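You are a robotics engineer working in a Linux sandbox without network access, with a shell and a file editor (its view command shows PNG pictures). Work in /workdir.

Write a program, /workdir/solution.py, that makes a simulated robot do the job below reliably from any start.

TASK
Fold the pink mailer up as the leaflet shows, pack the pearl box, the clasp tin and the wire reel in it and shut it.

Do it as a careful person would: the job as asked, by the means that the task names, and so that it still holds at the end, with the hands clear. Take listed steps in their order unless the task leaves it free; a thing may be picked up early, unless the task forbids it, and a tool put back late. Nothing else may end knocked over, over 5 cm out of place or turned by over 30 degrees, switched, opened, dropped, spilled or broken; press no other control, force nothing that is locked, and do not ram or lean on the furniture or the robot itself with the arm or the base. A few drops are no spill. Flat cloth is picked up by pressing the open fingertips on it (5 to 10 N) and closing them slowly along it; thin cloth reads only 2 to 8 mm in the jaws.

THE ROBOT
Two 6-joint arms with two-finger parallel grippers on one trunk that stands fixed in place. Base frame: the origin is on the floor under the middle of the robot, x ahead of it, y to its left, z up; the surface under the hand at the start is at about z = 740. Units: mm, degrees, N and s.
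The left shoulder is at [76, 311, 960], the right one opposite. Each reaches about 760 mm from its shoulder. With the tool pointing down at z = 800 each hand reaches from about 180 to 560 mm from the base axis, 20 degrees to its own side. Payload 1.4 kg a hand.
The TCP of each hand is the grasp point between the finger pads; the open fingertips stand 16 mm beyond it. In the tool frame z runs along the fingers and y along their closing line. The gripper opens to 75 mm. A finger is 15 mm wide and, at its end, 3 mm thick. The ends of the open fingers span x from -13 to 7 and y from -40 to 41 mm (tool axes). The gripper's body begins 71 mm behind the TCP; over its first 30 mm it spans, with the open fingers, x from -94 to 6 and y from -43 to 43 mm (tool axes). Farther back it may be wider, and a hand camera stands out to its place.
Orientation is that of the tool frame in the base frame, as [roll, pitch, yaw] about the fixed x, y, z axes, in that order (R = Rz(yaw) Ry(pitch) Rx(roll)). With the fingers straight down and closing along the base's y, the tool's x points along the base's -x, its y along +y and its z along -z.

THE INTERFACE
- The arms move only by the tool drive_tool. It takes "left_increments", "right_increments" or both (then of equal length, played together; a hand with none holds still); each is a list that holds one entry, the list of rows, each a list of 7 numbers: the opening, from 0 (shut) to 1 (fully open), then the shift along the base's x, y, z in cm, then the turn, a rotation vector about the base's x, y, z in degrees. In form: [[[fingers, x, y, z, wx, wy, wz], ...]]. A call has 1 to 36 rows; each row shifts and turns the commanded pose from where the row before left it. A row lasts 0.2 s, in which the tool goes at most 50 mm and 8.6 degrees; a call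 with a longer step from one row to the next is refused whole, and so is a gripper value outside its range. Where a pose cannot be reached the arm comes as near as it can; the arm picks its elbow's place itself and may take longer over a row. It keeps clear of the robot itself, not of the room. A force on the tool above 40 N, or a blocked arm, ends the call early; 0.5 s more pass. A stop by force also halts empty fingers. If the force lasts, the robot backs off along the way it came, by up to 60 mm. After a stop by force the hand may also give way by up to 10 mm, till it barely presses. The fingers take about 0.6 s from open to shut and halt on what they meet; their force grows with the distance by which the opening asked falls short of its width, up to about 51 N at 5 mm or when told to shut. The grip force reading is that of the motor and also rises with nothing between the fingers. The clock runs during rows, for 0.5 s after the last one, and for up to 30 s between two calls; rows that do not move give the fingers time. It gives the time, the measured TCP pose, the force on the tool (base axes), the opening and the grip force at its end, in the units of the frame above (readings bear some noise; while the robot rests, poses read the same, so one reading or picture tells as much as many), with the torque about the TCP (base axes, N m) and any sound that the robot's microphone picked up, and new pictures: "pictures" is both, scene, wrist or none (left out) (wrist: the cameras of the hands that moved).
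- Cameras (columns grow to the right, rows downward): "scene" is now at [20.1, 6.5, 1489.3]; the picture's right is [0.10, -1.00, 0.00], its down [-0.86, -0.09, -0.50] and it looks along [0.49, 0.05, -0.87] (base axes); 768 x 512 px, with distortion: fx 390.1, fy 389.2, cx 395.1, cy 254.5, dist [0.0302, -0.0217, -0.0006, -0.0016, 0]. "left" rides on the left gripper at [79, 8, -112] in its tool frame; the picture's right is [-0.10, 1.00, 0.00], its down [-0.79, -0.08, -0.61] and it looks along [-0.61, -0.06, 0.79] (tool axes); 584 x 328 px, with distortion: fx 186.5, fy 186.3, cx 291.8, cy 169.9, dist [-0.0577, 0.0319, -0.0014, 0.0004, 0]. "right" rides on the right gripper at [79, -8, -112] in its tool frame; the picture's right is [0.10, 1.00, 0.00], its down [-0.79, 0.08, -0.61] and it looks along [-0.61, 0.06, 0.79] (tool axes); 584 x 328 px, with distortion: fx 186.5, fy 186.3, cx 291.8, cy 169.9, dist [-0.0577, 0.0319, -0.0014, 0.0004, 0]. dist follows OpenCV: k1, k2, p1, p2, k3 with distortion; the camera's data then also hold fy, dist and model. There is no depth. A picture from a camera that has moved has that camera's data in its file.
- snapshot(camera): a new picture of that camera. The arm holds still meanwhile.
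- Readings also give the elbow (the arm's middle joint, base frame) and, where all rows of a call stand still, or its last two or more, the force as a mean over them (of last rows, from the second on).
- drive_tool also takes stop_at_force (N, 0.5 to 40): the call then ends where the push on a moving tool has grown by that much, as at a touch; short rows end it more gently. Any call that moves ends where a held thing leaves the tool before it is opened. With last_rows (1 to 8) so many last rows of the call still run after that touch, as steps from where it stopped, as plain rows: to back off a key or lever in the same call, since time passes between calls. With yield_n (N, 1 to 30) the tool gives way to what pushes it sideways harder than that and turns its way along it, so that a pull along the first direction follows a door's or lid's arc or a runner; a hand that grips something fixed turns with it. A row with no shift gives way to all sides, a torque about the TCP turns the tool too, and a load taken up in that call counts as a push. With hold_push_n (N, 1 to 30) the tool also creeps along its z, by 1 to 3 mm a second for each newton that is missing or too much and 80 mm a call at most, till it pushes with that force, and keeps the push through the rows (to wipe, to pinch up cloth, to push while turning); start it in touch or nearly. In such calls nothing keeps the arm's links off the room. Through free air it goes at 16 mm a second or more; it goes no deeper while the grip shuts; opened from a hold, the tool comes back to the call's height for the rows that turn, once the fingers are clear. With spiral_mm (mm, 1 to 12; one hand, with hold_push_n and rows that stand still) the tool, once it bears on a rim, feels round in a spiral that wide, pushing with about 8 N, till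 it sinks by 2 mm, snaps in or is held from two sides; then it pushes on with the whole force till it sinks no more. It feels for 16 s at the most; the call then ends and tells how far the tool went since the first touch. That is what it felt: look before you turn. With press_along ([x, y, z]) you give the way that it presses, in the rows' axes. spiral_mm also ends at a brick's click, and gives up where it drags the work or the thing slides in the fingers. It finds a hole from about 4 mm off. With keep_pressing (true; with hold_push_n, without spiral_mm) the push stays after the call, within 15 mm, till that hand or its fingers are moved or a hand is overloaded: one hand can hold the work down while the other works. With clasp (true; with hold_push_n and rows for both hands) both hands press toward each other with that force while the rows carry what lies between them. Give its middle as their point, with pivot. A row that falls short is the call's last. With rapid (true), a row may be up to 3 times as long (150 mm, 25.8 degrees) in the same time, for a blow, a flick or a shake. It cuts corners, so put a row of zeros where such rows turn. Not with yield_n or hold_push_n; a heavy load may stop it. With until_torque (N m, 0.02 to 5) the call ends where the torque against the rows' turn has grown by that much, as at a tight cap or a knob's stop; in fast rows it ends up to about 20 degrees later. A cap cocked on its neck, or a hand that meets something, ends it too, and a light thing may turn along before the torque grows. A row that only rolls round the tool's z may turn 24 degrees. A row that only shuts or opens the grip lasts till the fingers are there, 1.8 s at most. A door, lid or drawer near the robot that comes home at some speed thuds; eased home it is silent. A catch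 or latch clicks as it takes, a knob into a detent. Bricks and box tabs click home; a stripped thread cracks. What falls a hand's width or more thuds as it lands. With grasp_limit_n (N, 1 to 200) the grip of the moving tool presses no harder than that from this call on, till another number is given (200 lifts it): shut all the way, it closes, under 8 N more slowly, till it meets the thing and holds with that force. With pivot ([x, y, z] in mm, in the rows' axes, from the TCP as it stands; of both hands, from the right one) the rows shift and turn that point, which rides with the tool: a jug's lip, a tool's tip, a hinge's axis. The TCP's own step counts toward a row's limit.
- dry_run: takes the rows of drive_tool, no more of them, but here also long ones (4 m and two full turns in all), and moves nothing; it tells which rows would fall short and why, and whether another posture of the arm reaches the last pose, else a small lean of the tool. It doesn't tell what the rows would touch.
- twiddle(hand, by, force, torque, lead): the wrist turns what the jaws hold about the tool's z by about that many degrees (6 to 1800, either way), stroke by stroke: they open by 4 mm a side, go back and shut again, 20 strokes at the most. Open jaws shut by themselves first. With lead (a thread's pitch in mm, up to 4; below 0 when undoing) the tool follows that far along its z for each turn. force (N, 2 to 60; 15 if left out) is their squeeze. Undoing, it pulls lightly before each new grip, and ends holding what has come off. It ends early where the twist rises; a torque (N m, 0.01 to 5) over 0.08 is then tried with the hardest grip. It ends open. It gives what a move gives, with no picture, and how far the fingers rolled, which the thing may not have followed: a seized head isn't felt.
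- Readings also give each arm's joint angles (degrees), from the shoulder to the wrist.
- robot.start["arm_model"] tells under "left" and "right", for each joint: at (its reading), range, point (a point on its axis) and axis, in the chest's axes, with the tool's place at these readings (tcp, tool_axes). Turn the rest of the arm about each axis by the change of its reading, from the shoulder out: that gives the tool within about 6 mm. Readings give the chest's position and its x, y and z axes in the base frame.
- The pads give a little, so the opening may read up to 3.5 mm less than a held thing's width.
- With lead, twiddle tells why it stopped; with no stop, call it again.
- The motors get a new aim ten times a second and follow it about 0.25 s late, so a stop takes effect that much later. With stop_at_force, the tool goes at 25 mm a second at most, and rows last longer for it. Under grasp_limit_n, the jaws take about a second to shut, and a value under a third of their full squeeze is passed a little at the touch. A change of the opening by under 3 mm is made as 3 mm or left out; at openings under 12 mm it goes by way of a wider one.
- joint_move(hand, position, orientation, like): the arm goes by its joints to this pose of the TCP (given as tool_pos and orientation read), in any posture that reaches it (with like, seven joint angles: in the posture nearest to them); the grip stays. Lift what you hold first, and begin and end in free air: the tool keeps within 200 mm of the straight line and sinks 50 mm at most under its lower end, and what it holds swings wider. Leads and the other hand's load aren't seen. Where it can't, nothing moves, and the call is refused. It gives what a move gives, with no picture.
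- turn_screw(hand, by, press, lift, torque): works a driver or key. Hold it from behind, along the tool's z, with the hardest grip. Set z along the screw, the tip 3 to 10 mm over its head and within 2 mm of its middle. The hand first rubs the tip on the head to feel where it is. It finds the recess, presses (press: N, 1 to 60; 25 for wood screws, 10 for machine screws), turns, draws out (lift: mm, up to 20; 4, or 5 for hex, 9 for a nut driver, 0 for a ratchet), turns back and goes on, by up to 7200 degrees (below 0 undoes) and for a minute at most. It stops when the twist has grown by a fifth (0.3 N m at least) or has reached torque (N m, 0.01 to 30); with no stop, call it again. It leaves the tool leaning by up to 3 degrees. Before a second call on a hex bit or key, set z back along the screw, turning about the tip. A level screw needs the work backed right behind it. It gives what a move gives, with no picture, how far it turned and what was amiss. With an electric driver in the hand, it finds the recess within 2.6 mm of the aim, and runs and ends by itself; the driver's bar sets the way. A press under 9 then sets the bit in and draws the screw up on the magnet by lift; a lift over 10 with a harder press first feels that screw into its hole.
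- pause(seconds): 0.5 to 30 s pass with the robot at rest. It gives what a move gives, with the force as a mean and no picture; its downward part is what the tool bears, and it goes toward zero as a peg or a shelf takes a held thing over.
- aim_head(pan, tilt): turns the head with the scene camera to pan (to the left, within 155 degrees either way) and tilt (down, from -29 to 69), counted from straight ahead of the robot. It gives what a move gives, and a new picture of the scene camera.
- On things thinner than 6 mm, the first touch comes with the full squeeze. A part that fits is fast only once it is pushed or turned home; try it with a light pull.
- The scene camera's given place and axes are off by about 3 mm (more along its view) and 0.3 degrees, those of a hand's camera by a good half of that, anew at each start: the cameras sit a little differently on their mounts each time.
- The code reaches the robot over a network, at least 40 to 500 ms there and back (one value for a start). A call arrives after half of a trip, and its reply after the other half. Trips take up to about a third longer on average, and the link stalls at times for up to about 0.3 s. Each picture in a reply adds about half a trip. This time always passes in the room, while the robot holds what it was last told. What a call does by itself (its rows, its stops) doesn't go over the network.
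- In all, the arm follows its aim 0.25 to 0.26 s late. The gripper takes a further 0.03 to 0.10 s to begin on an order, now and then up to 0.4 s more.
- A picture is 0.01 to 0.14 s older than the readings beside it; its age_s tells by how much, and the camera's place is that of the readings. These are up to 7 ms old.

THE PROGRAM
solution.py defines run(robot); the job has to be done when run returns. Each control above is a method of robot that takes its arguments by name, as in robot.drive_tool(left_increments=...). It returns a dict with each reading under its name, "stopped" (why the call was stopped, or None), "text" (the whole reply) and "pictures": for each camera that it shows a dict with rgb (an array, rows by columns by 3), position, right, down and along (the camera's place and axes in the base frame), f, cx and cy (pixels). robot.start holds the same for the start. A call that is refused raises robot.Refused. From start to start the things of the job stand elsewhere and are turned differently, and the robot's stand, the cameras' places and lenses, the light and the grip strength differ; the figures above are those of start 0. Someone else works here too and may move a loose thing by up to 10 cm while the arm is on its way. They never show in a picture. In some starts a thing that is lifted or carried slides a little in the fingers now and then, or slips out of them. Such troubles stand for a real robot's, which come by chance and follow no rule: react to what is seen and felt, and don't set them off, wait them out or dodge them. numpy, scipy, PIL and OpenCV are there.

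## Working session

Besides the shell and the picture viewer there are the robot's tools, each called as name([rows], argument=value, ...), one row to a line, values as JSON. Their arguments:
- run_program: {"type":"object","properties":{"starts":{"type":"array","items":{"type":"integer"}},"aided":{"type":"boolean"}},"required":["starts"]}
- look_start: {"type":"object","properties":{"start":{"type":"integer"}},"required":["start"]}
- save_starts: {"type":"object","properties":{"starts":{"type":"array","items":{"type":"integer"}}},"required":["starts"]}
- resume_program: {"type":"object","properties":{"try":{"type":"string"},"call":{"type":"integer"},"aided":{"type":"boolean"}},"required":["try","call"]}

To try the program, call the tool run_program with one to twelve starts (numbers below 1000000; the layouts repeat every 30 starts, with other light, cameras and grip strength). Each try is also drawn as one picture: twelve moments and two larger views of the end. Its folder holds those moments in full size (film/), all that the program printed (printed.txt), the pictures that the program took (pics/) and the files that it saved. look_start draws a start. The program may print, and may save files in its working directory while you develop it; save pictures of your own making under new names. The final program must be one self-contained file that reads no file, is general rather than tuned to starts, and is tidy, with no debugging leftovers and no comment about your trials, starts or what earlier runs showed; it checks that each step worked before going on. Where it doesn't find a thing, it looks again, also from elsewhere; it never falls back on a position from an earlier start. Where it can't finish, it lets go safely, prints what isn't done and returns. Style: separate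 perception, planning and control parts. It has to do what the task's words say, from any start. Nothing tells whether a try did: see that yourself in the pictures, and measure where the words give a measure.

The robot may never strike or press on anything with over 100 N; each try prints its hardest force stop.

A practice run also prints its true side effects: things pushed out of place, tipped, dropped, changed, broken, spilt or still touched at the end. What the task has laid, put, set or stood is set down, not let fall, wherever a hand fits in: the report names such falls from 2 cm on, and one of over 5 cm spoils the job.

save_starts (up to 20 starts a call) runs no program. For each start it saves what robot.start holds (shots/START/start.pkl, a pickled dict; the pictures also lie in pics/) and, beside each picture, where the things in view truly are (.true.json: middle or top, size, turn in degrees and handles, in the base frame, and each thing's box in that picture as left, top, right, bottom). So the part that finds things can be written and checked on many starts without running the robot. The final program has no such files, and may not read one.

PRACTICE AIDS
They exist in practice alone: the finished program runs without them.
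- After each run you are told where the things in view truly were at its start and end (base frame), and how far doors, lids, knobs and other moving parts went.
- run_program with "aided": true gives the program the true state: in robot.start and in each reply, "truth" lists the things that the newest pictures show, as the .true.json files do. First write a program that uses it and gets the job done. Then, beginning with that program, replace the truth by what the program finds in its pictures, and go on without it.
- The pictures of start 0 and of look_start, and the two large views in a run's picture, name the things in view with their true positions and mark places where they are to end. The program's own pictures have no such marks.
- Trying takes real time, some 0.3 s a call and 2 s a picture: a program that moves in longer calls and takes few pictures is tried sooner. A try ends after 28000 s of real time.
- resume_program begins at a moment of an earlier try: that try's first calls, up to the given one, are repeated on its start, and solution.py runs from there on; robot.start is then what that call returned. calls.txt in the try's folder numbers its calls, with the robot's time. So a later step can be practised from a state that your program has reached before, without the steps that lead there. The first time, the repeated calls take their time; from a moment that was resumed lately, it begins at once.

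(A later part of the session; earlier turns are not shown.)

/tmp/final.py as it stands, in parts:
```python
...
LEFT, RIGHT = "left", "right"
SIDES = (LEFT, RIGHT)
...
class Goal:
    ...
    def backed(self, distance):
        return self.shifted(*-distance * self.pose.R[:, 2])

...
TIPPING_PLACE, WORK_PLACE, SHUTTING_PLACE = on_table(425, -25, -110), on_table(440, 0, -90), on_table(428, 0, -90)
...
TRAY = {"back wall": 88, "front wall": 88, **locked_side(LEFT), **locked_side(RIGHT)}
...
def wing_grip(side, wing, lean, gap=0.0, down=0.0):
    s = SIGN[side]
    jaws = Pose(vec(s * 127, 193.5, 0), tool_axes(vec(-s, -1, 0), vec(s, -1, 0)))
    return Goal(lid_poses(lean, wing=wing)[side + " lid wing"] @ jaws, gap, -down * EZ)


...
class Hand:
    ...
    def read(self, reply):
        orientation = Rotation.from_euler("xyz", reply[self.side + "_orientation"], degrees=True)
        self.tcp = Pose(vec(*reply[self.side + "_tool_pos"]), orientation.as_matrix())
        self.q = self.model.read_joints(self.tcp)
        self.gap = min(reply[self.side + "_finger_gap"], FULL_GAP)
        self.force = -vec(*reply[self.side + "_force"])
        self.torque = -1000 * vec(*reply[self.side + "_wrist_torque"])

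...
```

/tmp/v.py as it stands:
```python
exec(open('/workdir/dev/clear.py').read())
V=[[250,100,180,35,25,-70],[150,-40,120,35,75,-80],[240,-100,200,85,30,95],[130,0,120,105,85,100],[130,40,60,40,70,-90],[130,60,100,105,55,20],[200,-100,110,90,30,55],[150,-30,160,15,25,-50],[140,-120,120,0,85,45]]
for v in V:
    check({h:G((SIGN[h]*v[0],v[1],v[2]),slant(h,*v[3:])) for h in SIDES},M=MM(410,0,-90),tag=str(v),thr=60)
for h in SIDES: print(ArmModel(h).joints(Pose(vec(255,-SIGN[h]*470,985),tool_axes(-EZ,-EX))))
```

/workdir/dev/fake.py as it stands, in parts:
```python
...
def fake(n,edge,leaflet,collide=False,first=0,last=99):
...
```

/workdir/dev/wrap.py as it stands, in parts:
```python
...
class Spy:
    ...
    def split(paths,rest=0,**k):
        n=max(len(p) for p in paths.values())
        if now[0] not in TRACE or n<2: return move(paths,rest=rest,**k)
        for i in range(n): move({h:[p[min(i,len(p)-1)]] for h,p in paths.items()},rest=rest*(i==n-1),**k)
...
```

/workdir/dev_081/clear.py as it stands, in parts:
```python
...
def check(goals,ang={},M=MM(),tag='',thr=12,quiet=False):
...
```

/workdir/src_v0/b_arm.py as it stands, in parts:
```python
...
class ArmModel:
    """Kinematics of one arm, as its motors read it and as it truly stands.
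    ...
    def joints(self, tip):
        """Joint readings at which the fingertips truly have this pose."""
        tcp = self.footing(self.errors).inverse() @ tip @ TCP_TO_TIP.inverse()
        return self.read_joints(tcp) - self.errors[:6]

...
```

run_program(starts=[25,2,14,1,9,16], aided=true)

```text
start 25: the program ran to its end; ended at 115 s after 42 calls; force stops 0; side effects: none; picture: runs/117_start25/film.png
truly, at the start (base frame, mm): pink mailer middle [511.0, 191.0, 741.0], turned 33.0 degrees; pearl box middle [383.0, 567.0, 748.0], turned -57.0 degrees; pink mailer inside top [508.0, 194.0, 743.0], turned 33.0 degrees; clasp tin middle [539.0, 522.0, 748.0], turned 67.0 degrees; wire reel middle [467.0, -198.0, 748.0], turned 155.0 degrees; pink mailer left lid wing middle [323.0, 277.0, 741.0], turned to 0.0 degrees (shut 90.0, open 0.0); pink mailer lid middle [415.0, 337.0, 741.0], turned to -0.0 degrees (shut 90.0, open 0.0); pink mailer left inner wall middle [344.0, 82.0, 741.0], turned to 0.0 degrees (shut 90.0, open 0.0); pink mailer tuck flap middle [370.0, 406.0, 741.0], turned to -0.0 degrees (shut 90.0, open 0.0); pink mailer left back ear middle [363.0, 198.0, 741.0], turned to 0.0 degrees (shut 90.0, open 0.0); pink mailer left wall top middle [372.0, 101.0, 741.0], turned to 0.0 degrees (shut 90.0, open 0.0); pink mailer back wall middle [462.0, 264.0, 741.0], turned to -0.0 degrees (shut 90.0, open 0.0); pink mailer left outer wall middle [402.0, 120.0, 741.0], turned to -0.0 degrees (shut 90.0, open 0.0); pink mailer left front ear middle [457.0, 52.0, 741.0], turned to -0.0 degrees (shut 90.0, open 0.0); pink mailer right lid wing middle [507.0, 397.0, 741.0], turned to 0.0 degrees (shut 90.0, open 0.0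); pink mailer right back ear middle [564.0, 329.0, 741.0], turned to 0.0 degrees (shut 90.0, open 0.0)
truly, at the end (base frame, mm): pink mailer middle [464.0, 111.0, 742.0], turned -8.0 degrees; pearl box middle [383.0, 567.0, 748.0], turned -57.0 degrees; pink mailer inside top [464.0, 115.0, 743.0], turned -8.0 degrees; clasp tin middle [539.0, 522.0, 748.0], turned 67.0 degrees; wire reel middle [456.0, -437.0, 748.0], turned 122.0 degrees; pink mailer left lid wing middle [380.0, 301.0, 742.0], turned to 0.1 degrees (shut 90.0, open 0.0); pink mailer tuck flap middle [501.0, 366.0, 742.0], turned to 0.1 degrees (shut 90.0, open 0.0); pink mailer left back ear middle [358.0, 215.0, 742.0], turned to 0.1 degrees (shut 90.0, open 0.0); pink mailer lid middle [489.0, 284.0, 741.0], turned to 0.0 degrees (shut 90.0, open 0.0); pink mailer left inner wall middle [267.0, 141.0, 742.0], turned to 0.0 degrees (shut 90.0, open 0.0); pink mailer left wall top middle [301.0, 136.0, 742.0], turned to 0.4 degrees (shut 90.0, open 0.0); pink mailer left outer wall middle [335.0, 131.0, 742.0], turned to 0.0 degrees (shut 90.0, open 0.0); pink mailer back wall middle [477.0, 199.0, 742.0], turned to -0.0 degrees (shut 90.0, open 0.0)
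truly, parts that move: pink mailer left lid wing turns from 90 (shut) to 0 (open) degrees: 0 at the start, 0 to 0.2 on the way, 0.1 at the end; pink mailer lid turns from 90 (shut) to 0 (open) degrees: -0 at the start, -0 to -0 on the way, 0 at the end; pink mailer left inner wall turns from 90 (shut) to 0 (open) degrees: 0 at the start, 0 to 0 on the way, 0 at the end; pink mailer tuck flap turns from 90 (shut) to 0 (open) degrees: -0 at the start, -0 to 0.1 on the way, 0.1 at the end; pink mailer left back ear turns from 90 (shut) to 0 (open) degrees: 0 at the start, 0 to 0.1 on the way, 0.1 at the end; pink mailer left wall top turns from 90 (shut) to 0 (open) degrees: 0 at the start, 0 to 0.4 on the way, 0.4 at the end; pink mailer back wall turns from 90 (shut) to 0 (open) degrees: -0 at the start, -0 to -0 on the way, -0 at the end; pink mailer left outer wall turns from 90 (shut) to 0 (open) degrees: -0 at the start, -0 to -0 on the way, 0 at the end
FAILED step 2 42 Failure('the mailer cannot be slid into place')
calls 42 t 114 cpu 12

start 2: the program ran to its end; ended at 1797 s after 797 calls; force stops 1, the hardest at 40 N; side effects: none; picture: runs/117_start2/film.png
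truly, at the start (base frame, mm): pink mailer middle [440.0, -151.0, 741.0], turned 79.0 degrees; pearl box middle [343.0, 224.0, 748.0], turned 34.0 degrees; pink mailer inside top [436.0, -150.0, 743.0], turned 79.0 degrees; clasp tin middle [603.0, 267.0, 748.0], turned -155.0 degrees; wire reel middle [497.0, -429.0, 748.0], turned 131.0 degrees; pink mailer back wall middle [353.0, -135.0, 741.0], turned to -0.0 degrees (shut 90.0, open 0.0); pink mailer left back ear middle [332.0, -253.0, 741.0], turned to 0.0 degrees (shut 90.0, open 0.0); pink mailer lid middle [268.0, -119.0, 741.0], turned to -0.0 degrees (shut 90.0, open 0.0); pink mailer left lid wing middle [247.0, -227.0, 741.0], turned to 0.0 degrees (shut 90.0, open 0.0); pink mailer left outer wall middle [416.0, -279.0, 741.0], turned to -0.0 degrees (shut 90.0, open 0.0); pink mailer left wall top middle [409.0, -313.0, 741.0], turned to 0.0 degrees (shut 90.0, open 0.0); pink mailer right back ear middle [377.0, -17.0, 741.0], turned to 0.0 degrees (shut 90.0, open 0.0); pink mailer front wall middle [526.0, -167.0, 741.0], turned to 0.0 degrees (shut 90.0, open 0.0); pink mailer right lid wing middle [288.0, -10.0, 741.0], turned to 0.0 degrees (shut 90.0, open 0.0); pink mailer tuck flap middle [187.0, -103.0, 741.0], turned to -0.0 degrees (shut 90.0, open 0.0); pink mailer left inner wall middle [403.0, -347.0, 741.0], turned to 0.0 degrees (shut 90.0, open 0.0)
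truly, at the end (base frame, mm): pink mailer middle [455.0, 1.0, 741.0], turned -67.0 degrees; pearl box middle [452.0, 0.0, 751.0], turned 22.0 degrees; pink mailer inside top [458.0, 2.0, 743.0], turned -67.0 degrees; clasp tin middle [431.0, 55.0, 751.0], turned 140.0 degrees; wire reel middle [478.0, -56.0, 751.0], turned -103.0 degrees; pink mailer left lid wing middle [434.0, 102.0, 851.0], turned to 52.6 degrees (shut 90.0, open 0.0); pink mailer left wall top middle [417.0, 88.0, 804.0], turned to 94.9 degrees (shut 90.0, open 0.0); pink mailer right lid wing middle [514.0, -83.0, 851.0], turned to 54.2 degrees (shut 90.0, open 0.0); pink mailer left outer wall middle [415.0, 91.0, 773.0], turned to 89.6 degrees (shut 90.0, open 0.0); pink mailer left inner wall middle [418.0, 85.0, 773.0], turned to 85.3 degrees (shut 90.0, open 0.0); pink mailer right wall top middle [493.0, -87.0, 804.0], turned to 91.7 degrees (shut 90.0, open 0.0); pink mailer tuck flap middle [449.0, -2.0, 911.0], turned to 66.2 degrees (shut 90.0, open 0.0); pink mailer right outer wall middle [494.0, -90.0, 773.0], turned to 89.6 degrees (shut 90.0, open 0.0); pink mailer right inner wall middle [491.0, -83.0, 773.0], turned to 87.6 degrees (shut 90.0, open 0.0); pink mailer lid middle [490.0, 16.0, 857.0], turned to 18.2 degrees (shut 90.0, open 0.0); pink mailer front wall middle [403.0, -22.0, 773.0], turned to 90.1 degrees (shut 90.0, open 0.0)
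truly, parts that move: pink mailer back wall turns from 90 (shut) to 0 (open) degrees: -0 at the start, -0.2 to 158.4 on the way, 90.4 at the end; pink mailer left back ear turns from 90 (shut) to 0 (open) degrees: 0 at the start, -69.3 to 153.9 on the way, 89.5 at the end; pink mailer lid turns from 90 (shut) to 0 (open) degrees: -0 at the start, -39.8 to 30.7 on the way, 18.2 at the end; pink mailer left lid wing turns from 90 (shut) to 0 (open) degrees: 0 at the start, -1.5 to 90.5 on the way, 52.6 at the end; pink mailer left outer wall turns from 90 (shut) to 0 (open) degrees: -0 at the start, -0.1 to 90.4 on the way, 89.6 at the end; pink mailer left wall top turns from 90 (shut) to 0 (open) degrees: 0 at the start, -0.4 to 98.7 on the way, 94.9 at the end; pink mailer right back ear turns from 90 (shut) to 0 (open) degrees: 0 at the start, -68.8 to 155.1 on the way, 89.5 at the end; pink mailer front wall turns from 90 (shut) to 0 (open) degrees: 0 at the start, 0 to 145.2 on the way, 90.1 at the end
 redo 108 front wall stays flat FW -1/0
 redo 128 front wall stays flat FW 5/8
 ! 307 drag stopped in row 6 (right hand): the force on the tool passed its limit at 40 N (the readings are from after the
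 setback 307 drag stopped in row 6 (right hand): the force on the tool passed 
 ! 540 snap_tabs stopped in row 2 (left hand): the held thing left the tool; the commanded pose is now the measured one
 ! 541 snap_tabs stopped in row 2 (left hand): the held thing left the tool; the commanded pose is now the measured one
 ! 552 snap_tabs heard: click, click
 ! 585 snap_tabs stopped in row 3 (right hand): the held thing left the tool; the commanded pose is now the measured one
 ! 588 snap_tabs heard: click, click
 setback 631 pick the item has been moved
 redo 725 lid's wings do not stay inside lid 10/13 tuck 61/63 LLW 52/52 RLW 56/54
 redo 761 lid's wings do not stay inside lid 11/13 tuck 63/65 LLW 51/53 RLW 54/54
 ! 787 lower_wings_in right hand out of reach, approached as far as the arm can: row 2 (row 2: joint 4 at its end (1 is at the shoul
 setback 787 lower_wings_in a pose is out of reach
 redo 797 lid's wings do not stay inside lid 16/18 tuck 63/66 LLW 51/53 RLW 54/54
 redo 797 lid's wings do not stay inside lid 16/18 tuck 63/66 LLW 51/53 RLW 54/54
FAILED step 10 797 Failure("the lid's wings do not stay inside")
calls 797 t 1795 cpu 77

start 14: the program ran to its end; ended at 1532 s after 666 calls; force stops 2, the hardest at 40 N; side effects: none; picture: runs/117_start14/film.png
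truly, at the start (base frame, mm): pink mailer middle [481.0, 78.0, 741.0], turned -67.0 degrees; pearl box middle [530.0, 351.0, 748.0], turned 139.0 degrees; pink mailer inside top [484.0, 80.0, 743.0], turned -67.0 degrees; clasp tin middle [686.0, 318.0, 748.0], turned 132.0 degrees; wire reel middle [553.0, -277.0, 748.0], turned 21.0 degrees; pink mailer right front ear middle [448.0, -66.0, 741.0], turned to -0.0 degrees (shut 90.0, open 0.0); pink mailer front wall middle [400.0, 44.0, 741.0], turned to 0.0 degrees (shut 90.0, open 0.0); pink mailer right outer wall middle [531.0, -42.0, 741.0], turned to -0.0 degrees (shut 90.0, open 0.0); pink mailer right wall top middle [545.0, -74.0, 741.0], turned to 0.0 degrees (shut 90.0, open 0.0); pink mailer right inner wall middle [558.0, -105.0, 741.0], turned to 0.0 degrees (shut 90.0, open 0.0); pink mailer left front ear middle [354.0, 155.0, 741.0], turned to -0.0 degrees (shut 90.0, open 0.0); pink mailer right back ear middle [607.0, 1.0, 741.0], turned to 0.0 degrees (shut 90.0, open 0.0); pink mailer left outer wall middle [430.0, 198.0, 741.0], turned to -0.0 degrees (shut 90.0, open 0.0); pink mailer back wall middle [562.0, 112.0, 741.0], turned to -0.0 degrees (shut 90.0, open 0.0); pink mailer left wall top middle [416.0, 230.0, 741.0], turned to 0.0 degrees (shut 90.0, open 0.0); pink mailer left inner wall middle [403.0, 262.0, 741.0], turned to 0.0 degrees (shut 90.0, open 0.0)
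truly, at the end (base frame, mm): pink mailer middle [533.0, 1.0, 741.0], turned -146.0 degrees; pearl box middle [538.0, -15.0, 751.0], turned 111.0 degrees; pink mailer inside top [536.0, -3.0, 743.0], turned -146.0 degrees; clasp tin middle [598.0, 21.0, 751.0], turned -40.0 degrees; wire reel middle [478.0, -31.0, 751.0], turned 48.0 degrees; pink mailer right lid wing middle [463.0, -80.0, 855.0], turned to 46.9 degrees (shut 90.0, open 0.0); pink mailer right wall top middle [454.0, -52.0, 804.0], turned to 94.8 degrees (shut 90.0, open 0.0); pink mailer right outer wall middle [451.0, -54.0, 773.0], turned to 89.6 degrees (shut 90.0, open 0.0); pink mailer right inner wall middle [457.0, -50.0, 773.0], turned to 85.1 degrees (shut 90.0, open 0.0); pink mailer tuck flap middle [536.0, -3.0, 916.0], turned to 67.7 degrees (shut 90.0, open 0.0); pink mailer lid middle [558.0, -37.0, 858.0], turned to 13.2 degrees (shut 90.0, open 0.0); pink mailer front wall middle [502.0, 48.0, 773.0], turned to 90.0 degrees (shut 90.0, open 0.0); pink mailer back wall middle [565.0, -47.0, 773.0], turned to 89.6 degrees (shut 90.0, open 0.0); pink mailer left wall top middle [612.0, 53.0, 805.0], turned to 84.1 degrees (shut 90.0, open 0.0); pink mailer left lid wing middle [632.0, 35.0, 854.0], turned to 54.0 degrees (shut 90.0, open 0.0); pink mailer left inner wall middle [609.0, 51.0, 774.0], turned to 95.2 degrees (shut 90.0, open 0.0)
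truly, parts that move: pink mailer right front ear turns from 90 (shut) to 0 (open) degrees: -0 at the start, -39 to 169.4 on the way, 89.5 at the end; pink mailer front wall turns from 90 (shut) to 0 (open) degrees: 0 at the start, 0 to 149.6 on the way, 90 at the end; pink mailer right outer wall turns from 90 (shut) to 0 (open) degrees: -0 at the start, -0.2 to 90.4 on the way, 89.6 at the end; pink mailer right wall top turns from 90 (shut) to 0 (open) degrees: 0 at the start, 0 to 99.3 on the way, 94.8 at the end; pink mailer right inner wall turns from 90 (shut) to 0 (open) degrees: 0 at the start, -0.1 to 107.2 on the way, 85.1 at the end; pink mailer left front ear turns from 90 (shut) to 0 (open) degrees: -0 at the start, -39 to 167.3 on the way, 89.5 at the end; pink mailer right back ear turns from 90 (shut) to 0 (open) degrees: 0 at the start, -29.1 to 156.6 on the way, 89.5 at the end; pink mailer left outer wall turns from 90 (shut) to 0 (open) degrees: -0 at the start, -0.1 to 90.4 on the way, 89.6 at the end
 setback 43 check_grip the item is not in the jaws
 redo 95 front wall stays flat FW 21/21
 ! 101 seat_pinch stopped in row 2 (right hand): the force on the tool passed its limit at 40 N (the readings are from after the
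 setback 101 seat_pinch stopped in row 2 (right hand): the force on the tool passed 
 redo 107 front wall stays flat FW 21/21
 ! 267 drag stopped in row 6 (right hand): the force on the tool passed its limit at 40 N (the readings are from after the
 setback 267 drag stopped in row 6 (right hand): the force on the tool passed 
 ! 452 snap_tabs heard: click, click
 ! 487 snap_tabs heard: click, click
 setback 530 pick the item has been moved
 redo 625 lid's wings do not stay inside lid 11/16 tuck 67/68 LLW 71/70 RLW 35/36
 ! 635 follow left hand out of reach, approached as far as the arm can: row 1 (row 1: the arm would meet the other arm; shor
 setback 635 follow a pose is out of reach
 redo 645 lid's wings do not stay inside lid 10/16 tuck 68/68 LLW 54/54 RLW 50/47
 ! 656 follow left hand out of reach, approached as far as the arm can: row 1 (row 1: the arm would meet the other arm; shor
 setback 656 follow a pose is out of reach
 redo 666 lid's wings do not stay inside lid 6/13 tuck 72/68 LLW 121/54 RLW 46/47
 redo 666 lid's wings do not stay inside lid 6/13 tuck 72/68 LLW 121/54 RLW 46/47
FAILED step 10 666 Failure("the lid's wings do not stay inside")
calls 666 t 1529 cpu 69

start 1: the program ran to its end; ended at 1285 s after 614 calls; force stops 0; side effects: none; picture: runs/117_start1/film.png
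truly, at the start (base frame, mm): pink mailer middle [311.0, -32.0, 741.0], turned -104.0 degrees; pearl box middle [287.0, 280.0, 748.0], turned -44.0 degrees; pink mailer inside top [315.0, -33.0, 743.0], turned -104.0 degrees; clasp tin middle [491.0, 281.0, 748.0], turned 100.0 degrees; wire reel middle [413.0, -388.0, 748.0], turned 118.0 degrees; pink mailer left inner wall middle [360.0, 161.0, 741.0], turned to 0.0 degrees (shut 90.0, open 0.0); pink mailer left wall top middle [352.0, 128.0, 741.0], turned to 0.0 degrees (shut 90.0, open 0.0); pink mailer left outer wall middle [343.0, 94.0, 741.0], turned to -0.0 degrees (shut 90.0, open 0.0); pink mailer left front ear middle [257.0, 105.0, 741.0], turned to -0.0 degrees (shut 90.0, open 0.0); pink mailer left back ear middle [425.0, 63.0, 741.0], turned to 0.0 degrees (shut 90.0, open 0.0); pink mailer front wall middle [226.0, -11.0, 741.0], turned to 0.0 degrees (shut 90.0, open 0.0); pink mailer right front ear middle [198.0, -127.0, 741.0], turned to -0.0 degrees (shut 90.0, open 0.0); pink mailer right outer wall middle [280.0, -158.0, 741.0], turned to -0.0 degrees (shut 90.0, open 0.0); pink mailer right wall top middle [271.0, -192.0, 741.0], turned to 0.0 degrees (shut 90.0, open 0.0); pink mailer right back ear middle [366.0, -170.0, 741.0], turned to 0.0 degrees (shut 90.0, open 0.0); pink mailer back wall middle [397.0, -54.0, 741.0], turned to -0.0 degrees (shut 90.0, open 0.0)
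truly, at the end (base frame, mm): 
truly, parts that move: pink mailer left inner wall turns from 90 (shut) to 0 (open) degrees: 0 at the start, 0 to 113 on the way, 97.9 at the end; pink mailer left wall top turns from 90 (shut) to 0 (open) degrees: 0 at the start, 0 to 95.8 on the way, 81.4 at the end; pink mailer left outer wall turns from 90 (shut) to 0 (open) degrees: -0 at the start, -0.2 to 90.5 on the way, 89.6 at the end; pink mailer left front ear turns from 90 (shut) to 0 (open) degrees: -0 at the start, -20.9 to 170.1 on the way, 89.5 at the end; pink mailer left back ear turns from 90 (shut) to 0 (open) degrees: 0 at the start, -15.1 to 156.3 on the way, 89.5 at the end; pink mailer front wall turns from 90 (shut) to 0 (open) degrees: 0 at the start, 0 to 143.9 on the way, 89.2 at the end; pink mailer right front ear turns from 90 (shut) to 0 (open) degrees: -0 at the start, -20.9 to 170.5 on the way, 89.5 at the end; pink mailer right outer wall turns from 90 (shut) to 0 (open) degrees: -0 at the start, -0.1 to 90.4 on the way, 89.6 at the end
 redo 78 front wall stays flat FW 17/17
 ! 416 snap_tabs stopped in row 2 (left hand): the held thing left the tool; the commanded pose is now the measured one
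 ! 417 snap_tabs stopped in row 2 (left hand): the held thing left the tool; the commanded pose is now the measured one
 ! 420 snap_tabs heard: click, click
 ! 453 snap_tabs stopped in row 2 (right hand): the held thing left the tool; the commanded pose is now the measured one
 ! 456 snap_tabs heard: click, click
DONE calls 614 t 1285 cpu 66

start 9: the program ran to its end; ended at 1416 s after 686 calls; force stops 0; side effects: none; picture: runs/117_start9/film.png
truly, at the start (base frame, mm): pink mailer middle [456.0, -15.0, 741.0], turned 61.0 degrees; pearl box middle [421.0, 261.0, 748.0], turned 63.0 degrees; pink mailer inside top [452.0, -13.0, 743.0], turned 61.0 degrees; clasp tin middle [632.0, 221.0, 748.0], turned 170.0 degrees; wire reel middle [372.0, -323.0, 748.0], turned -161.0 degrees; pink mailer right lid wing middle [357.0, 167.0, 741.0], turned to 0.0 degrees (shut 90.0, open 0.0); pink mailer left wall top middle [375.0, -158.0, 741.0], turned to 0.0 degrees (shut 90.0, open 0.0); pink mailer left inner wall middle [358.0, -188.0, 741.0], turned to 0.0 degrees (shut 90.0, open 0.0); pink mailer left outer wall middle [392.0, -128.0, 741.0], turned to -0.0 degrees (shut 90.0, open 0.0); pink mailer right back ear middle [439.0, 132.0, 741.0], turned to 0.0 degrees (shut 90.0, open 0.0); pink mailer left back ear middle [321.0, -77.0, 741.0], turned to 0.0 degrees (shut 90.0, open 0.0); pink mailer lid middle [303.0, 71.0, 741.0], turned to -0.0 degrees (shut 90.0, open 0.0); pink mailer left front ear middle [472.0, -162.0, 741.0], turned to -0.0 degrees (shut 90.0, open 0.0); pink mailer back wall middle [379.0, 29.0, 741.0], turned to -0.0 degrees (shut 90.0, open 0.0); pink mailer tuck flap middle [231.0, 111.0, 741.0], turned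 to -0.0 degrees (shut 90.0, open 0.0); pink mailer right outer wall middle [519.0, 99.0, 741.0], turned to -0.0 degrees (shut 90.0, open 0.0)
truly, at the end (base frame, mm): pink mailer middle [531.0, 43.0, 741.0], turned -126.0 degrees; pearl box middle [538.0, 28.0, 751.0], turned -63.0 degrees; pink mailer inside top [535.0, 40.0, 743.0], turned -126.0 degrees; clasp tin middle [578.0, 92.0, 751.0], turned 20.0 degrees; wire reel middle [491.0, -9.0, 751.0], turned -96.0 degrees; pink mailer right lid wing middle [498.0, -58.0, 857.0], turned to 51.3 degrees (shut 90.0, open 0.0); pink mailer tuck flap middle [543.0, 34.0, 920.0], turned to 68.0 degrees (shut 90.0, open 0.0); pink mailer front wall middle [485.0, 75.0, 773.0], turned to 90.1 degrees (shut 90.0, open 0.0); pink mailer right wall top middle [476.0, -35.0, 805.0], turned to 83.2 degrees (shut 90.0, open 0.0); pink mailer left wall top middle [587.0, 120.0, 804.0], turned to 93.9 degrees (shut 90.0, open 0.0); pink mailer right outer wall middle [474.0, -37.0, 773.0], turned to 89.6 degrees (shut 90.0, open 0.0); pink mailer right inner wall middle [478.0, -32.0, 774.0], turned to 96.1 degrees (shut 90.0, open 0.0); pink mailer left lid wing middle [617.0, 107.0, 857.0], turned to 48.0 degrees (shut 90.0, open 0.0); pink mailer left inner wall middle [585.0, 117.0, 773.0], turned to 85.5 degrees (shut 90.0, open 0.0); pink mailer left outer wall middle [589.0, 123.0, 773.0], turned to 89.6 degrees (shut 90.0, open 0.0); pink mailer lid middle [571.0, 14.0, 859.0], turned to 7.9 degrees (shut 90.0, open 0.0)
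truly, parts that move: pink mailer right lid wing turns from 90 (shut) to 0 (open) degrees: 0 at the start, -17.1 to 93.2 on the way, 51.3 at the end; pink mailer left wall top turns from 90 (shut) to 0 (open) degrees: 0 at the start, -0.2 to 98.8 on the way, 93.9 at the end; pink mailer left inner wall turns from 90 (shut) to 0 (open) degrees: 0 at the start, 0 to 110.3 on the way, 85.5 at the end; pink mailer left outer wall turns from 90 (shut) to 0 (open) degrees: -0 at the start, -0.1 to 90.4 on the way, 89.6 at the end; pink mailer right back ear turns from 90 (shut) to 0 (open) degrees: 0 at the start, -64 to 155 on the way, 89.5 at the end; pink mailer left back ear turns from 90 (shut) to 0 (open) degrees: 0 at the start, -64 to 154.8 on the way, 89.5 at the end; pink mailer lid turns from 90 (shut) to 0 (open) degrees: -0 at the start, -39.6 to 30 on the way, 7.9 at the end; pink mailer left front ear turns from 90 (shut) to 0 (open) degrees: -0 at the start, -27.9 to 168.2 on the way, 89.5 at the end
 redo 134 front wall stays flat FW 12/13
 ! 476 snap_tabs stopped in row 4 (left hand): the held thing left the tool; the commanded pose is now the measured one
 ! 479 snap_tabs heard: click, click
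 ! 517 snap_tabs heard: click, click
 ! 618 follow stopped in row 2 (left hand): the arm was blocked (arm near the other arm); the commanded pose is now the meas
 setback 618 follow stopped in row 2 (left hand): the arm was blocked (arm near 
 redo 629 lid's wings do not stay inside lid -13/-7 tuck 57/56 LLW 41/40 RLW 43/40
 redo 665 lid's wings do not stay inside lid 5/9 tuck 67/68 LLW 47/48 RLW 57/54
 ! 675 follow left hand out of reach, approached as far as the arm can: row 1 (row 1: the arm would meet the other arm; shor
 setback 675 follow a pose is out of reach
 redo 686 lid's wings do not stay inside lid -10/8 tuck 99/68 LLW 103/48 RLW 98/51
 redo 686 lid's wings do not stay inside lid -10/8 tuck 99/68 LLW 103/48 RLW 98/51
FAILED step 10 686 Failure("the lid's wings do not stay inside")
calls 686 t 1413 cpu 72

start 16: the program ran to its end; ended at 114 s after 42 calls; force stops 0; side effects: none; picture: runs/117_start16/film.png
truly, at the start (base frame, mm): pink mailer middle [535.0, 64.0, 741.0], turned 75.0 degrees; pearl box middle [430.0, 474.0, 748.0], turned 97.0 degrees; pink mailer inside top [531.0, 65.0, 743.0], turned 75.0 degrees; clasp tin middle [644.0, 459.0, 748.0], turned 14.0 degrees; wire reel middle [543.0, -274.0, 748.0], turned -130.0 degrees; pink mailer left lid wing middle [337.0, 2.0, 741.0], turned to 0.0 degrees (shut 90.0, open 0.0); pink mailer right lid wing middle [394.0, 215.0, 741.0], turned to 0.0 degrees (shut 90.0, open 0.0); pink mailer left back ear middle [420.0, -30.0, 741.0], turned to 0.0 degrees (shut 90.0, open 0.0); pink mailer tuck flap middle [286.0, 130.0, 741.0], turned to -0.0 degrees (shut 90.0, open 0.0); pink mailer lid middle [366.0, 109.0, 741.0], turned to -0.0 degrees (shut 90.0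, open 0.0); pink mailer right back ear middle [482.0, 202.0, 741.0], turned to 0.0 degrees (shut 90.0, open 0.0); pink mailer back wall middle [449.0, 86.0, 741.0], turned to -0.0 degrees (shut 90.0, open 0.0); pink mailer left wall top middle [492.0, -96.0, 741.0], turned to 0.0 degrees (shut 90.0, open 0.0); pink mailer left inner wall middle [483.0, -129.0, 741.0], turned to 0.0 degrees (shut 90.0, open 0.0); pink mailer left outer wall middle [501.0, -62.0, 741.0], turned to -0.0 degrees (shut 90.0, open 0.0); pink mailer right outer wall middle [568.0, 189.0, 741.0], turned to -0.0 degrees (shut 90.0, open 0.0)
truly, at the end (base frame, mm): pink mailer middle [535.0, 64.0, 741.0], turned 75.0 degrees; pearl box middle [430.0, 474.0, 748.0], turned 97.0 degrees; pink mailer inside top [531.0, 65.0, 743.0], turned 75.0 degrees; clasp tin middle [681.0, 520.0, 748.0], turned 15.0 degrees; wire reel middle [543.0, -274.0, 748.0], turned -130.0 degrees; pink mailer right lid wing middle [394.0, 215.0, 741.0], turned to 0.0 degrees (shut 90.0, open 0.0); pink mailer tuck flap middle [286.0, 130.0, 741.0], turned to -0.0 degrees (shut 90.0, open 0.0); pink mailer right back ear middle [482.0, 202.0, 741.0], turned to 0.0 degrees (shut 90.0, open 0.0)
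truly, parts that move: pink mailer left lid wing turns from 90 (shut) to 0 (open) degrees: 0 at the start, 0 to 0 on the way, 0 at the end; pink mailer right lid wing turns from 90 (shut) to 0 (open) degrees: 0 at the start, 0 to 0 on the way, 0 at the end; pink mailer left back ear turns from 90 (shut) to 0 (open) degrees: 0 at the start, 0 to 0 on the way, 0 at the end; pink mailer tuck flap turns from 90 (shut) to 0 (open) degrees: -0 at the start, -0 to -0 on the way, -0 at the end; pink mailer lid turns from 90 (shut) to 0 (open) degrees: -0 at the start, -0 to -0 on the way, -0 at the end; pink mailer right back ear turns from 90 (shut) to 0 (open) degrees: 0 at the start, 0 to 0 on the way, 0 at the end; pink mailer back wall turns from 90 (shut) to 0 (open) degrees: -0 at the start, -0 to -0 on the way, -0 at the end; pink mailer left wall top turns from 90 (shut) to 0 (open) degrees: 0 at the start, 0 to 0 on the way, 0 at the end
 setback 13 pick the item has been moved
 setback 18 pick the item has been moved
 setback 23 pick the item has been moved
 setback 28 pick the item has been moved
 setback 34 pick the item has been moved
 setback 39 pick the item has been moved
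FAILED step 1 42 Failure('the clasp tin cannot be moved out of the way')
calls 42 t 113 cpu 9
```

```bash
cd /workdir && for s in 2 14 9 1; do grep -A5 "^-- 10" runs/117_start$s/verbose.txt | cut -c1-150; done; python3 dev/v.py 117_start2 688 725 lr BW,lid,tuck,LLW,RLW | cut -c1-200
```

```text
-- 10 shutting the lid 651 1489.1
654 shut [435.  -1.] -93 d[ 8. -2.] -0 t0 lid -23/-18 tuck 1/-1 LLW -2/0 RLW -10/-10
665 take_front_wall [429.   1.] -89 d[ 8. -3.] -0 t0
687 attempt [429.   2.] -89 d[ 8. -2.] 1 t0 lid -4/-4 tuck 53/55
710 lower_wings_in [435.   4.] -87 d[ 9. -0.] 1 t1 lid 28/29 tuck 51/53 LLW 86/90 RLW 91/85
725 attempt [440.   0.] -84 d[ 9. -2.] -0 t0 lid 10/13 tuck 61/63 LLW 52/52 RLW 56/54
-- 10 shutting the lid 549 1289.6
552 shut [444. -10.] -91 d[0. 1.] -0 t0 lid -20/-12 tuck -1/-1 LLW -5/0 RLW -13/-8
565 take_front_wall [428.   1.] -90 d[0. 1.] -0 t0
586 attempt [428.   1.] -90 d[0. 1.] -0 t0 lid -9/-4 tuck 53/54
609 lower_wings_in [439.  -1.] -91 d[2. 2.] 1 t1 lid 22/27 tuck 53/54 LLW 93/93 RLW 33/34
625 attempt [438.  -1.] -92 d[1. 1.] -0 t0 lid 11/16 tuck 67/68 LLW 71/70 RLW 35/36
-- 10 shutting the lid 571 1204.7
574 shut [441. -13.] -89 d[-1.  2.] 0 t0 lid -25/-18 tuck 2/-1 LLW -3/0 RLW -15/-11
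586 take_front_wall [427.  -2.] -90 d[-0.  1.] 1 t0
607 attempt [427.  -3.] -91 d[0. 2.] -1 t0 lid -8/-3 tuck 53/54
 setback 618 follow ('stopped in row 2 (left hand): the arm was blocked (arm near the other arm); the commanded pose is now the measured one',)
629 attempt [445.  15.] -110 d[1. 1.] 0 t0 lid -13/-7 tuck 57/56 LLW 41/40 RLW 43/40
-- 10 shutting the lid 510 1086.2
513 shut [437.   2.] -91 d[-2.  1.] 1 t0 lid -18/-13 tuck 2/-1 LLW -3/0 RLW -12/-10
522 take_front_wall [429.   1.] -90 d[-1.  1.] -0 t0
547 attempt [428.   2.] -90 d[-2.  2.] -0 t0 lid -8/-5 tuck 54/56
569 lower_wings_in [445.   6.] -86 d[-1.  3.] 1 t1 lid 29/31 tuck 54/55 LLW 86/88 RLW 90/86
585 attempt [451.   4.] -87 d[-2.  2.] 1 t0 lid 37/40 tuck 74/68 LLW 87/88 RLW 90/88
None
```

```bash
cd /workdir && sed -i "s|def load(run): .*|def load(run): return pickle.load(open(sorted(glob.glob(f'/workdir/runs/{run}/log.pkl') or glob.glob(f'/workdir/runs/{run}*/log.pkl'))[0],'rb'))|" dev/v.py; python3 dev/v.py 117_start2 688 725 lr BW,lid,tuck,LLW,RLW | cut -c1-200;  python3 dev/v.py 117_start14 587 609 lr BW,lid,tuck,LLW,RLW | cut -c1-200; python3 dev/v.py 117_start9 608 619 lr BW,lid,tuck,LLW,RLW | cut -c1-200
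```

```text
688 lower_win l[-176 65 192] e[1 -1 4] F[0 2 0] g35 r[172 125 190] e[-3 47 3] F[0 8 2] g36
689 lower_win l[-176 67 192] e[0 1 4] F[0 -2 0] g35 r[171 129 186] e[-4 51 -1] F[0 -4 -1] g36
690 lower_win l[-176 66 191] e[0 0 4] F[0 0 0] g35 r[173 128 184] e[-2 50 -3] F[0 -1 0] g36 => [421, 4] -90 t0 BW91 LLW0 lid-4 RLW-10 tuck55
692 follow l[-130 62 141] e[-3 -1 2] F[1 0 -1] g35 r[126 68 136] e[-1 0 -2] F[-1 -4 -1] g36
693 follow l[-126 62 140] e[1 0 1] F[-1 2 -1] g35 r[126 68 139] e[0 0 1] F[0 3 1] g36
694 follow l[-127 62 139] e[0 -1 0] F[0 1 0] g35 r[126 69 140] e[0 1 1] F[-1 1 0] g36
695 follow l[-127 62 139] e[0 -1 1] F[0 1 0] g35 r[125 68 141] e[-2 0 3] F[1 6 1] g36
696 lower_win l[-127 62 139] e[0 -1 0] F[0 -1 -2] g2 r[125 68 143] e[-1 1 5] F[1 2 -1] g2
697 follow l[-86 21 143] e[-1 0 3] F[13 5 2] g3 r[87 25 147] e[1 4 7] F[-8 -3 -3] g3
698 follow l[-87 22 143] e[-1 1 3] F[10 2 -1] g4 r[87 26 147] e[2 5 7] F[-10 -1 -6] g4
699 follow l[-87 23 143] e[-1 2 4] F[12 2 -2] g4 r[88 27 147] e[2 6 7] F[-11 -1 -7] g4
700 follow l[-87 24 143] e[-1 3 3] F[14 5 -2] g4 r[88 28 147] e[2 7 7] F[-11 -1 -9] g4
701 follow l[-85 -15 107] e[1 0 3] F[0 -2 -3] g2 r[82 -14 114] e[-4 2 11] F[-1 0 -1] g2
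702 follow l[-85 -15 107] e[2 1 4] F[-1 0 -2] g2 r[84 -12 114] e[-3 3 10] F[-2 3 -7] g2
703 follow l[-85 -15 107] e[1 1 4] F[-1 -2 -4] g2 r[83 -12 114] e[-3 4 11] F[0 2 -6] g2
704 follow l[-85 -15 107] e[1 1 4] F[-2 -2 -4] g2 r[83 -12 115] e[-3 4 11] F[2 2 -8] g2
705 lower_win l[-85 -14 108] e[1 1 4] F[-2 -1 -2] g2 r[83 -12 114] e[-3 4 11] F[0 2 -9] g2
706 leave_win l[-85 -15 107] e[1 1 4] F[-1 0 -4] g2 r[101 -29 73] e[14 -13 -30] F[0 1 0] g12
707 leave_win l[-86 -15 107] e[0 1 4] F[0 0 -4] g2 r[131 -43 133] e[-1 1 0] F[1 1 1] g12
708 leave_win l[-87 -14 107] e[0 2 4] F[0 0 -4] g2 r[200 -40 191] e[-1 1 1] F[-1 -2 -1] g12 => [426, 4] -88 t1 BW91 LLW90 lid29 RLW85 tuck53
711 lower_win l[-86 -16 107] e[-1 2 4] F[0 -1 -5] g2 r[86 -17 194] e[1 -2 -1] F[-1 2 0] g0
712 lower_win l[-86 -16 107] e[-1 2 4] F[0 0 -4] g2 r[12 -2 175] e[-3 3 4] F[0 0 -1] g0
713 lower_win l[-86 -16 107] e[-1 2 4] F[-1 -1 -4] g2 r[16 -6 167] e[1 -1 -4] F[0 1 0] g0
714 lower_win l[-86 -16 107] e[-1 2 4] F[0 1 -4] g2 r[16 -5 169] e[1 0 -3] F[-1 2 0] g0
715 lower_win l[-86 -16 107] e[-1 2 4] F[0 0 -5] g2 r[16 -5 169] e[1 0 -2] F[-1 4 1] g0
716 lower_win l[-86 -16 107] e[-1 2 4] F[-1 0 -3] g2 r[17 -8 166] e[2 -3 2] F[1 -1 -4] g0
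717 leave_win l[-93 -20 97] e[-6 -4 -6] F[0 0 0] g12 r[17 -8 166] e[2 -3 1] F[1 -1 -2] g0
718 leave_win l[-133 -44 138] e[-1 0 4] F[-3 -2 3] g12 r[16 -8 166] e[1 -3 1] F[-1 0 -3] g0
719 leave_win l[-197 -36 195] e[1 -1 5] F[0 -2 0] g12 r[16 -7 165] e[1 -3 1] F[0 -1 -3] g0
720 lower_win l[-197 -36 196] e[1 -1 6] F[0 -1 0] g12 r[21 -51 116] e[6 -10 -9] F[1 0 -1] g0
721 lower_win l[-197 -36 196] e[1 -1 6] F[1 0 0] g12 r[15 -16 180] e[0 -2 -2] F[-1 2 0] g0
722 lower_win l[-197 -36 196] e[1 -1 6] F[-1 -1 0] g12 r[199 -52 190] e[-2 2 0] F[-1 -4 0] g0 => [431, 2] -84 t0 BW90? LLW52 lid13 RLW54 tuck63
587 lower_win l[-176 77 186] e[0 3 -1] F[-1 7 3] g35 r[171 170 167] e[-4 83 -19] F[-1 5 0] g36
588 lower_win l[-175 77 188] e[1 2 0] F[0 1 0] g35 r[170 177 168] e[-4 91 -18] F[0 -2 1] g36
589 lower_win l[-175 76 185] e[1 2 -2] F[0 -1 0] g35 r[170 166 169] e[-4 80 -17] F[0 -3 0] g36 => [428, 0] -90 t0 BW91 LLW0 lid-4 RLW-8 tuck54
591 follow l[-125 66 136] e[1 -1 -2] F[-1 -2 0] g35 r[127 72 140] e[1 -1 3] F[-2 6 1] g36
592 follow l[-128 66 138] e[-1 -1 0] F[0 -5 0] g35 r[124 73 138] e[-2 1 1] F[0 -1 0] g36
593 follow l[-127 65 138] e[0 -2 0] F[1 0 0] g35 r[125 71 139] e[-1 -1 1] F[-1 -1 0] g36
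594 follow l[-127 67 141] e[0 1 3] F[0 4 1] g35 r[126 72 140] e[0 -1 2] F[1 1 0] g36
595 lower_win l[-126 66 142] e[1 0 4] F[0 1 -1] g2 r[126 72 140] e[0 0 2] F[0 1 0] g0
596 follow l[-84 25 145] e[1 1 4] F[3 2 -3] g2 r[94 20 140] e[9 -4 -1] F[-3 -1 0] g0
597 follow l[-84 24 145] e[2 1 4] F[4 4 -2] g2 r[87 23 140] e[1 -1 -1] F[-2 2 -1] g0
598 follow l[-85 26 145] e[0 2 4] F[3 2 -5] g2 r[84 24 140] e[-2 0 -1] F[0 0 -1] g0
599 follow l[-85 26 145] e[1 3 4] F[2 1 -6] g2 r[84 24 140] e[-1 0 -1] F[1 -1 0] g0
600 follow l[-82 -12 117] e[4 4 14] F[1 2 -9] g2 r[90 -22 98] e[4 -6 -6] F[0 0 -1] g0
601 follow l[-81 -11 117] e[5 5 14] F[-1 0 -5] g2 r[88 -18 101] e[1 -3 -2] F[0 1 0] g0
602 follow l[-81 -10 116] e[5 5 12] F[-2 0 -8] g2 r[86 -15 105] e[0 1 1] F[0 0 0] g0
603 follow l[-82 -10 114] e[5 6 10] F[-1 -2 -9] g2 r[86 -16 102] e[0 0 -1] F[0 0 0] g0
604 lower_win l[-80 -11 113] e[6 5 10] F[0 -2 -8] g2 r[86 -16 102] e[0 0 -1] F[-1 0 0] g0
605 leave_win l[-81 -11 113] e[6 5 9] F[0 -1 -10] g2 r[83 -13 110] e[-4 3 6] F[0 0 1] g12
606 leave_win l[-81 -11 113] e[6 5 9] F[-1 0 -10] g2 r[130 -47 137] e[-2 -4 3] F[0 0 -1] g12
607 leave_win l[-81 -11 112] e[5 5 9] F[-1 -1 -10] g2 r[201 -41 193] e[-1 -4 3] F[1 1 0] g12 => [437, -3] -92 t1 BW91 LLW93 lid27 RLW35 tuck54
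608 lower_win l[-175 71 187] e[1 1 0] F[0 3 1] g36 r[166 168 148] e[-7 80 -39] F[-1 4 1] g36
609 lower_win l[-177 72 187] e[-1 2 -1] F[-1 1 0] g36 r[168 166 139] e[-6 77 -48] F[0 -4 0] g36
610 lower_win l[-176 71 186] e[0 1 -1] F[0 -2 -1] g36 r[168 168 151] e[-5 80 -35] F[0 0 0] g36 => [427, -5] -90 t0 BW91 LLW0 lid-3 RLW-11 tuck54
612 follow l[-125 66 141] e[2 2 2] F[1 -2 1] g36 r[128 77 149] e[3 4 11] F[-1 -7 -2] g36
613 follow l[-127 62 136] e[0 -3 -2] F[0 1 0] g36 r[127 76 148] e[2 3 10] F[-1 -4 -5] g36
614 follow l[-127 68 143] e[0 3 5] F[-1 -4 0] g36 r[127 74 148] e[1 1 10] F[-2 -4 -7] g36
615 follow l[-127 63 135] e[0 -2 -3] F[1 0 1] g36 r[116 65 121] e[-10 -8 -17] F[1 6 0] g36
616 lower_win l[-127 62 136] e[0 -3 -3] F[0 -1 0] g2 r[118 66 117] e[-8 -7 -20] F[0 2 1] g2
617 follow l[-84 19 140] e[1 -4 0] F[14 -1 -3] g5 r[100 22 132] e[15 -1 -9] F[-12 -1 4] g7
618 follow l[-81 18 141] e[4 -5 1] F[4 0 -1] g4 r[103 22 129] e[18 -1 -11] F[-4 -1 0] g7
619 attempt l[-86 19 140] e[-4 1 0] F[0 1 1] g18 r[96 19 130] e[-5 -3 0] F[-1 0 0] g2
```

```bash
cd /workdir && cat > /tmp/q.py <<'E'
exec(open('/workdir/dev/fake.py').read().split("if __name__")[0])
for wing,lean,back in ((-15,-2,70),(-15,-2,35),(-15,-2,0),(0,-2,70),(0,-2,35),(0,-2,0),(15,-2,35),(45,-2,0),(75,-2,0),(92,-2,0),(91,18,0),(91,36,0)):
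    ang={**TRAY,'lid':lean,'tuck':53,'left lid wing':wing,'right lid wing':wing}
    G={s:wing_grip(s,wing,lean).backed(back) for s in SIDES}
    out=check(G,ang,SHUTTING_PLACE,quiet=True)
    print(wing,lean,back,ArmModel(RIGHT).joints(SHUTTING_PLACE@G[RIGHT].pose),[(round(d),n) for d,n in out if d<25 and n[:2]!='l.' and 'finger' not in n])
E
python3 /tmp/q.py | cut -c1-220; cat src/b_arm.py
```

```text
-15 -2 70 [   4.   68.   14.  113.   46. -105.] [(-20, 'r.joint')]
-15 -2 35 [   7.   67.   21.  104.   45. -101.] [(-11, 'r.joint')]
-15 -2 0 [ 10.  58.  43.  88.  45. -97.] [(5, 'r.joint')]
0 -2 70 [  4.  42.  61.  78.  45. -85.] [(15, 'r.joint')]
0 -2 35 [  7.  41.  68.  68.  45. -80.] [(25, 'r.joint')]
0 -2 0 [ 10.  41.  73.  60.  45. -76.] []
15 -2 35 [  8.  27.  90.  45.  49. -58.] []
45 -2 0 [ 19.  16. 113.  12.  71. -18.] []
75 -2 0 [ 30.  14. 115.  10.  99.  12.] []
92 -2 0 [ 35.  19. 109.  18. 113.  30.] [(6, 'j5-j5')]
91 18 0 [ 43.  13. 136. -21. 127.  25.] [(21, 'j5-j5')]
91 36 0 [ 50.  29. 150. -72. 139.  14.] [(21, 'r.joint')]
# ======================================================================================
# Model of an arm
# ======================================================================================

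JOINT_LOW = vec(-148, -88, 20, -88, 2, -118)
JOINT_HIGH = vec(173, 118, 175, 88, 178, 118)
JOINT_STIFFNESS = vec(80, 80, 80, 10, 10, 10) * 1000 * np.pi / 180    # N mm per degree
JOINT_FRICTION = vec(0.12, 0.37, 0.22, 0.29, 0.27, 0.2)                # degrees of lag
UNSEEN_FLEX = 0.06    # share of a joint's wind-up that lies beyond its motor's reading
UPPER_ARM, FOREARM, WRIST_LINK = 264.0, vec(-60, 0, 245), 74.0
WRIST_TO_TCP = vec(44.2, 0, 166.2)
TCP_TO_TIP = Pose(vec(3, 0, 15))
FULL_GAP = 75.0


SPHERE = np.array([unit(v) for v in product((-1, 0, 1), repeat=3) if any(v)])
TRUNK = np.array(list(product((-100, 158), (-380, 380), (878, 895))), float)


def padded(points, radius):
    """Points whose convex hull is that of the given ones, grown by a radius."""
    return (np.array(points, float)[:, None] + radius * SPHERE).reshape(-1, 3)


class ArmModel:
    """Kinematics of one arm, as its motors read it and as it truly stands.

    The errors are six joint offsets, the shift and tilt of the arm's foot, and the
    shift and tilt of the hand camera on its mount.
    """

    ERROR_SPREAD = vec(1.2, 2, 2.5, 3, 2, 2, 5, 5, 4, 0.8, 0.8, 1.7, 1.7, 2.2, 0.2, 0.2)

    def __init__(self, side):
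        self.sign = SIGN[side]
        self.foot = vec(60, -300 * self.sign, 960)
        self.errors = np.zeros(16)

    def chain(self, q):
        """Points on the six joint axes, the axes, and the TCP's pose."""
        R = turn(EZ * self.sign * q[0])
        shoulder, pitch_axis = self.foot + 20 * R[:, 0], R[:, 1]
        R = R @ turn(EY * q[1])
        elbow = shoulder + UPPER_ARM * R[:, 2]
        R = R @ turn(EY * q[2])
        wrist = elbow + R @ FOREARM
        R = R @ turn(EY * q[3])
        knuckle, swing_axis = wrist + WRIST_LINK * R[:, 2], self.sign * R[:, 0]
        R = R @ turn(EX * self.sign * (q[4] - 90)) @ turn(EZ * self.sign * q[5])
        points = np.array([self.foot, shoulder, elbow, wrist, knuckle, knuckle])
        axes = np.array([self.sign * EZ, pitch_axis, pitch_axis, pitch_axis, swing_axis,
                         self.sign * R[:, 2]])
        return points, axes, Pose(knuckle + R @ WRIST_TO_TCP, R)

    def read_tcp(self, q):
        return self.chain(q)[2]

    def read_joints(self, tcp):
        """Joint angles for a TCP pose as it is read; a pose too far off gives a straight elbow."""
        knuckle = tcp.p - tcp.R @ WRIST_TO_TCP - self.foot
        heading = np.degrees(np.arctan2(knuckle[1], knuckle[0]))
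        plane = turn(EZ * heading)
        along = plane.T @ tcp.R[:, 2]
        pitch = np.degrees(np.arctan2(along[0], along[2])) % 360
        swing = -np.degrees(np.arcsin(np.clip(along[1], -1, 1)))
        wrist = plane.T @ knuckle - 20 * EX - WRIST_LINK * vec(sin(pitch), 0, cos(pitch))
        forearm = np.linalg.norm(FOREARM)
        bend = np.arccos(np.clip((wrist @ wrist - UPPER_ARM ** 2 - forearm ** 2)
                                 / (2 * UPPER_ARM * forearm), -1, 1))
        shoulder = np.degrees(np.arctan2(wrist[0], wrist[2])
                              - np.arctan2(forearm * np.sin(bend), UPPER_ARM + forearm * np.cos(bend)))
        elbow = np.degrees(bend + np.arctan2(-FOREARM[0], FOREARM[2]))
        roll = (plane @ turn(EY * pitch) @ turn(EX * swing)).T @ tcp.R
        return vec(self.sign * heading, shoulder, elbow, pitch - shoulder - elbow,
                   90 + self.sign * swing, self.sign * np.degrees(np.arctan2(roll[1, 0], roll[0, 0])))

    def footing(self, errors):
        tilt = turn([errors[9], errors[10], 0])
        return Pose(self.foot + errors[6:9] - tilt @ self.foot, tilt)

    def tip(self, q, errors=None):
        """True pose of the point between the fingertips at these joint readings."""
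        errors = self.errors if errors is None else errors
        return self.footing(errors) @ self.read_tcp(q + errors[:6]) @ TCP_TO_TIP

    def joints(self, tip):
        """Joint readings at which the fingertips truly have this pose."""
        tcp = self.footing(self.errors).inverse() @ tip @ TCP_TO_TIP.inverse()
        return self.read_joints(tcp) - self.errors[:6]

    def camera(self, q, mount, errors=None):
        """True pose of the hand camera, whose given pose in the tool's frame is mount."""
        errors = self.errors if errors is None else errors
        true_mount = Pose(mount.p + errors[11:14], mount.R @ turn([errors[14], errors[15], 0]))
        return self.tip(q, errors) @ TCP_TO_TIP.inverse() @ true_mount

    def bodies(self, q, gap, margin):
        """Convex hulls round the two fingers, the gripper's body, and the parts behind it."""
        points, axes, _ = self.chain(q + self.errors[:6])
        _, shoulder, elbow, wrist, knuckle, _ = self.footing(self.errors).apply(points)
        hand = [padded([(x, side * (gap / 2 + y), z) for y, x, z in
                        ((0, 4, 0), (0, -5, 0), (3, 4, 0), (3, -5, 0), (0, 4, -87), (0, -88, -87),
                         (19, 4, -87), (19, -88, -87))], margin) for side in (-1, 1)]
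        hand += [padded(list(product((-97, 3), (-46, 46), (-117, -87))), margin),
                 padded([(-47, 0, -130), (-47, 0, -215)], 34 + margin),
                 padded([(0, 0, -150), (76, -8 * self.sign, -138)], 24 + margin)]
        swing_motor = knuckle - self.sign * axes[4] * 85
        return [self.tip(q).apply(part) for part in hand] + [
            padded(ends, radius + margin) for ends, radius in
            (((knuckle, swing_motor), 40), ((knuckle, wrist), 48), ((wrist, elbow), 58), ((elbow, shoulder), 58))]

    def margin(self, tip):
        """Degrees that the joints have left to their limits at this pose."""
        q = self.joints(tip)
        return min((q - JOINT_LOW).min(), (JOINT_HIGH - q).min())

    def jacobian(self, q, point):
        """Shift of a point on the tool (mm) and turn of the tool per degree of each joint."""
        points, axes, _ = self.chain(q)
        return np.vstack([np.radians(np.cross(axes, point - points)).T, axes.T])

    def wind_up(self, q, force, point):
        """How far the soft joints must be aimed past q to exert this force at this point."""
        return np.degrees(self.jacobian(q, point)[:3].T @ force) / JOINT_STIFFNESS
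```

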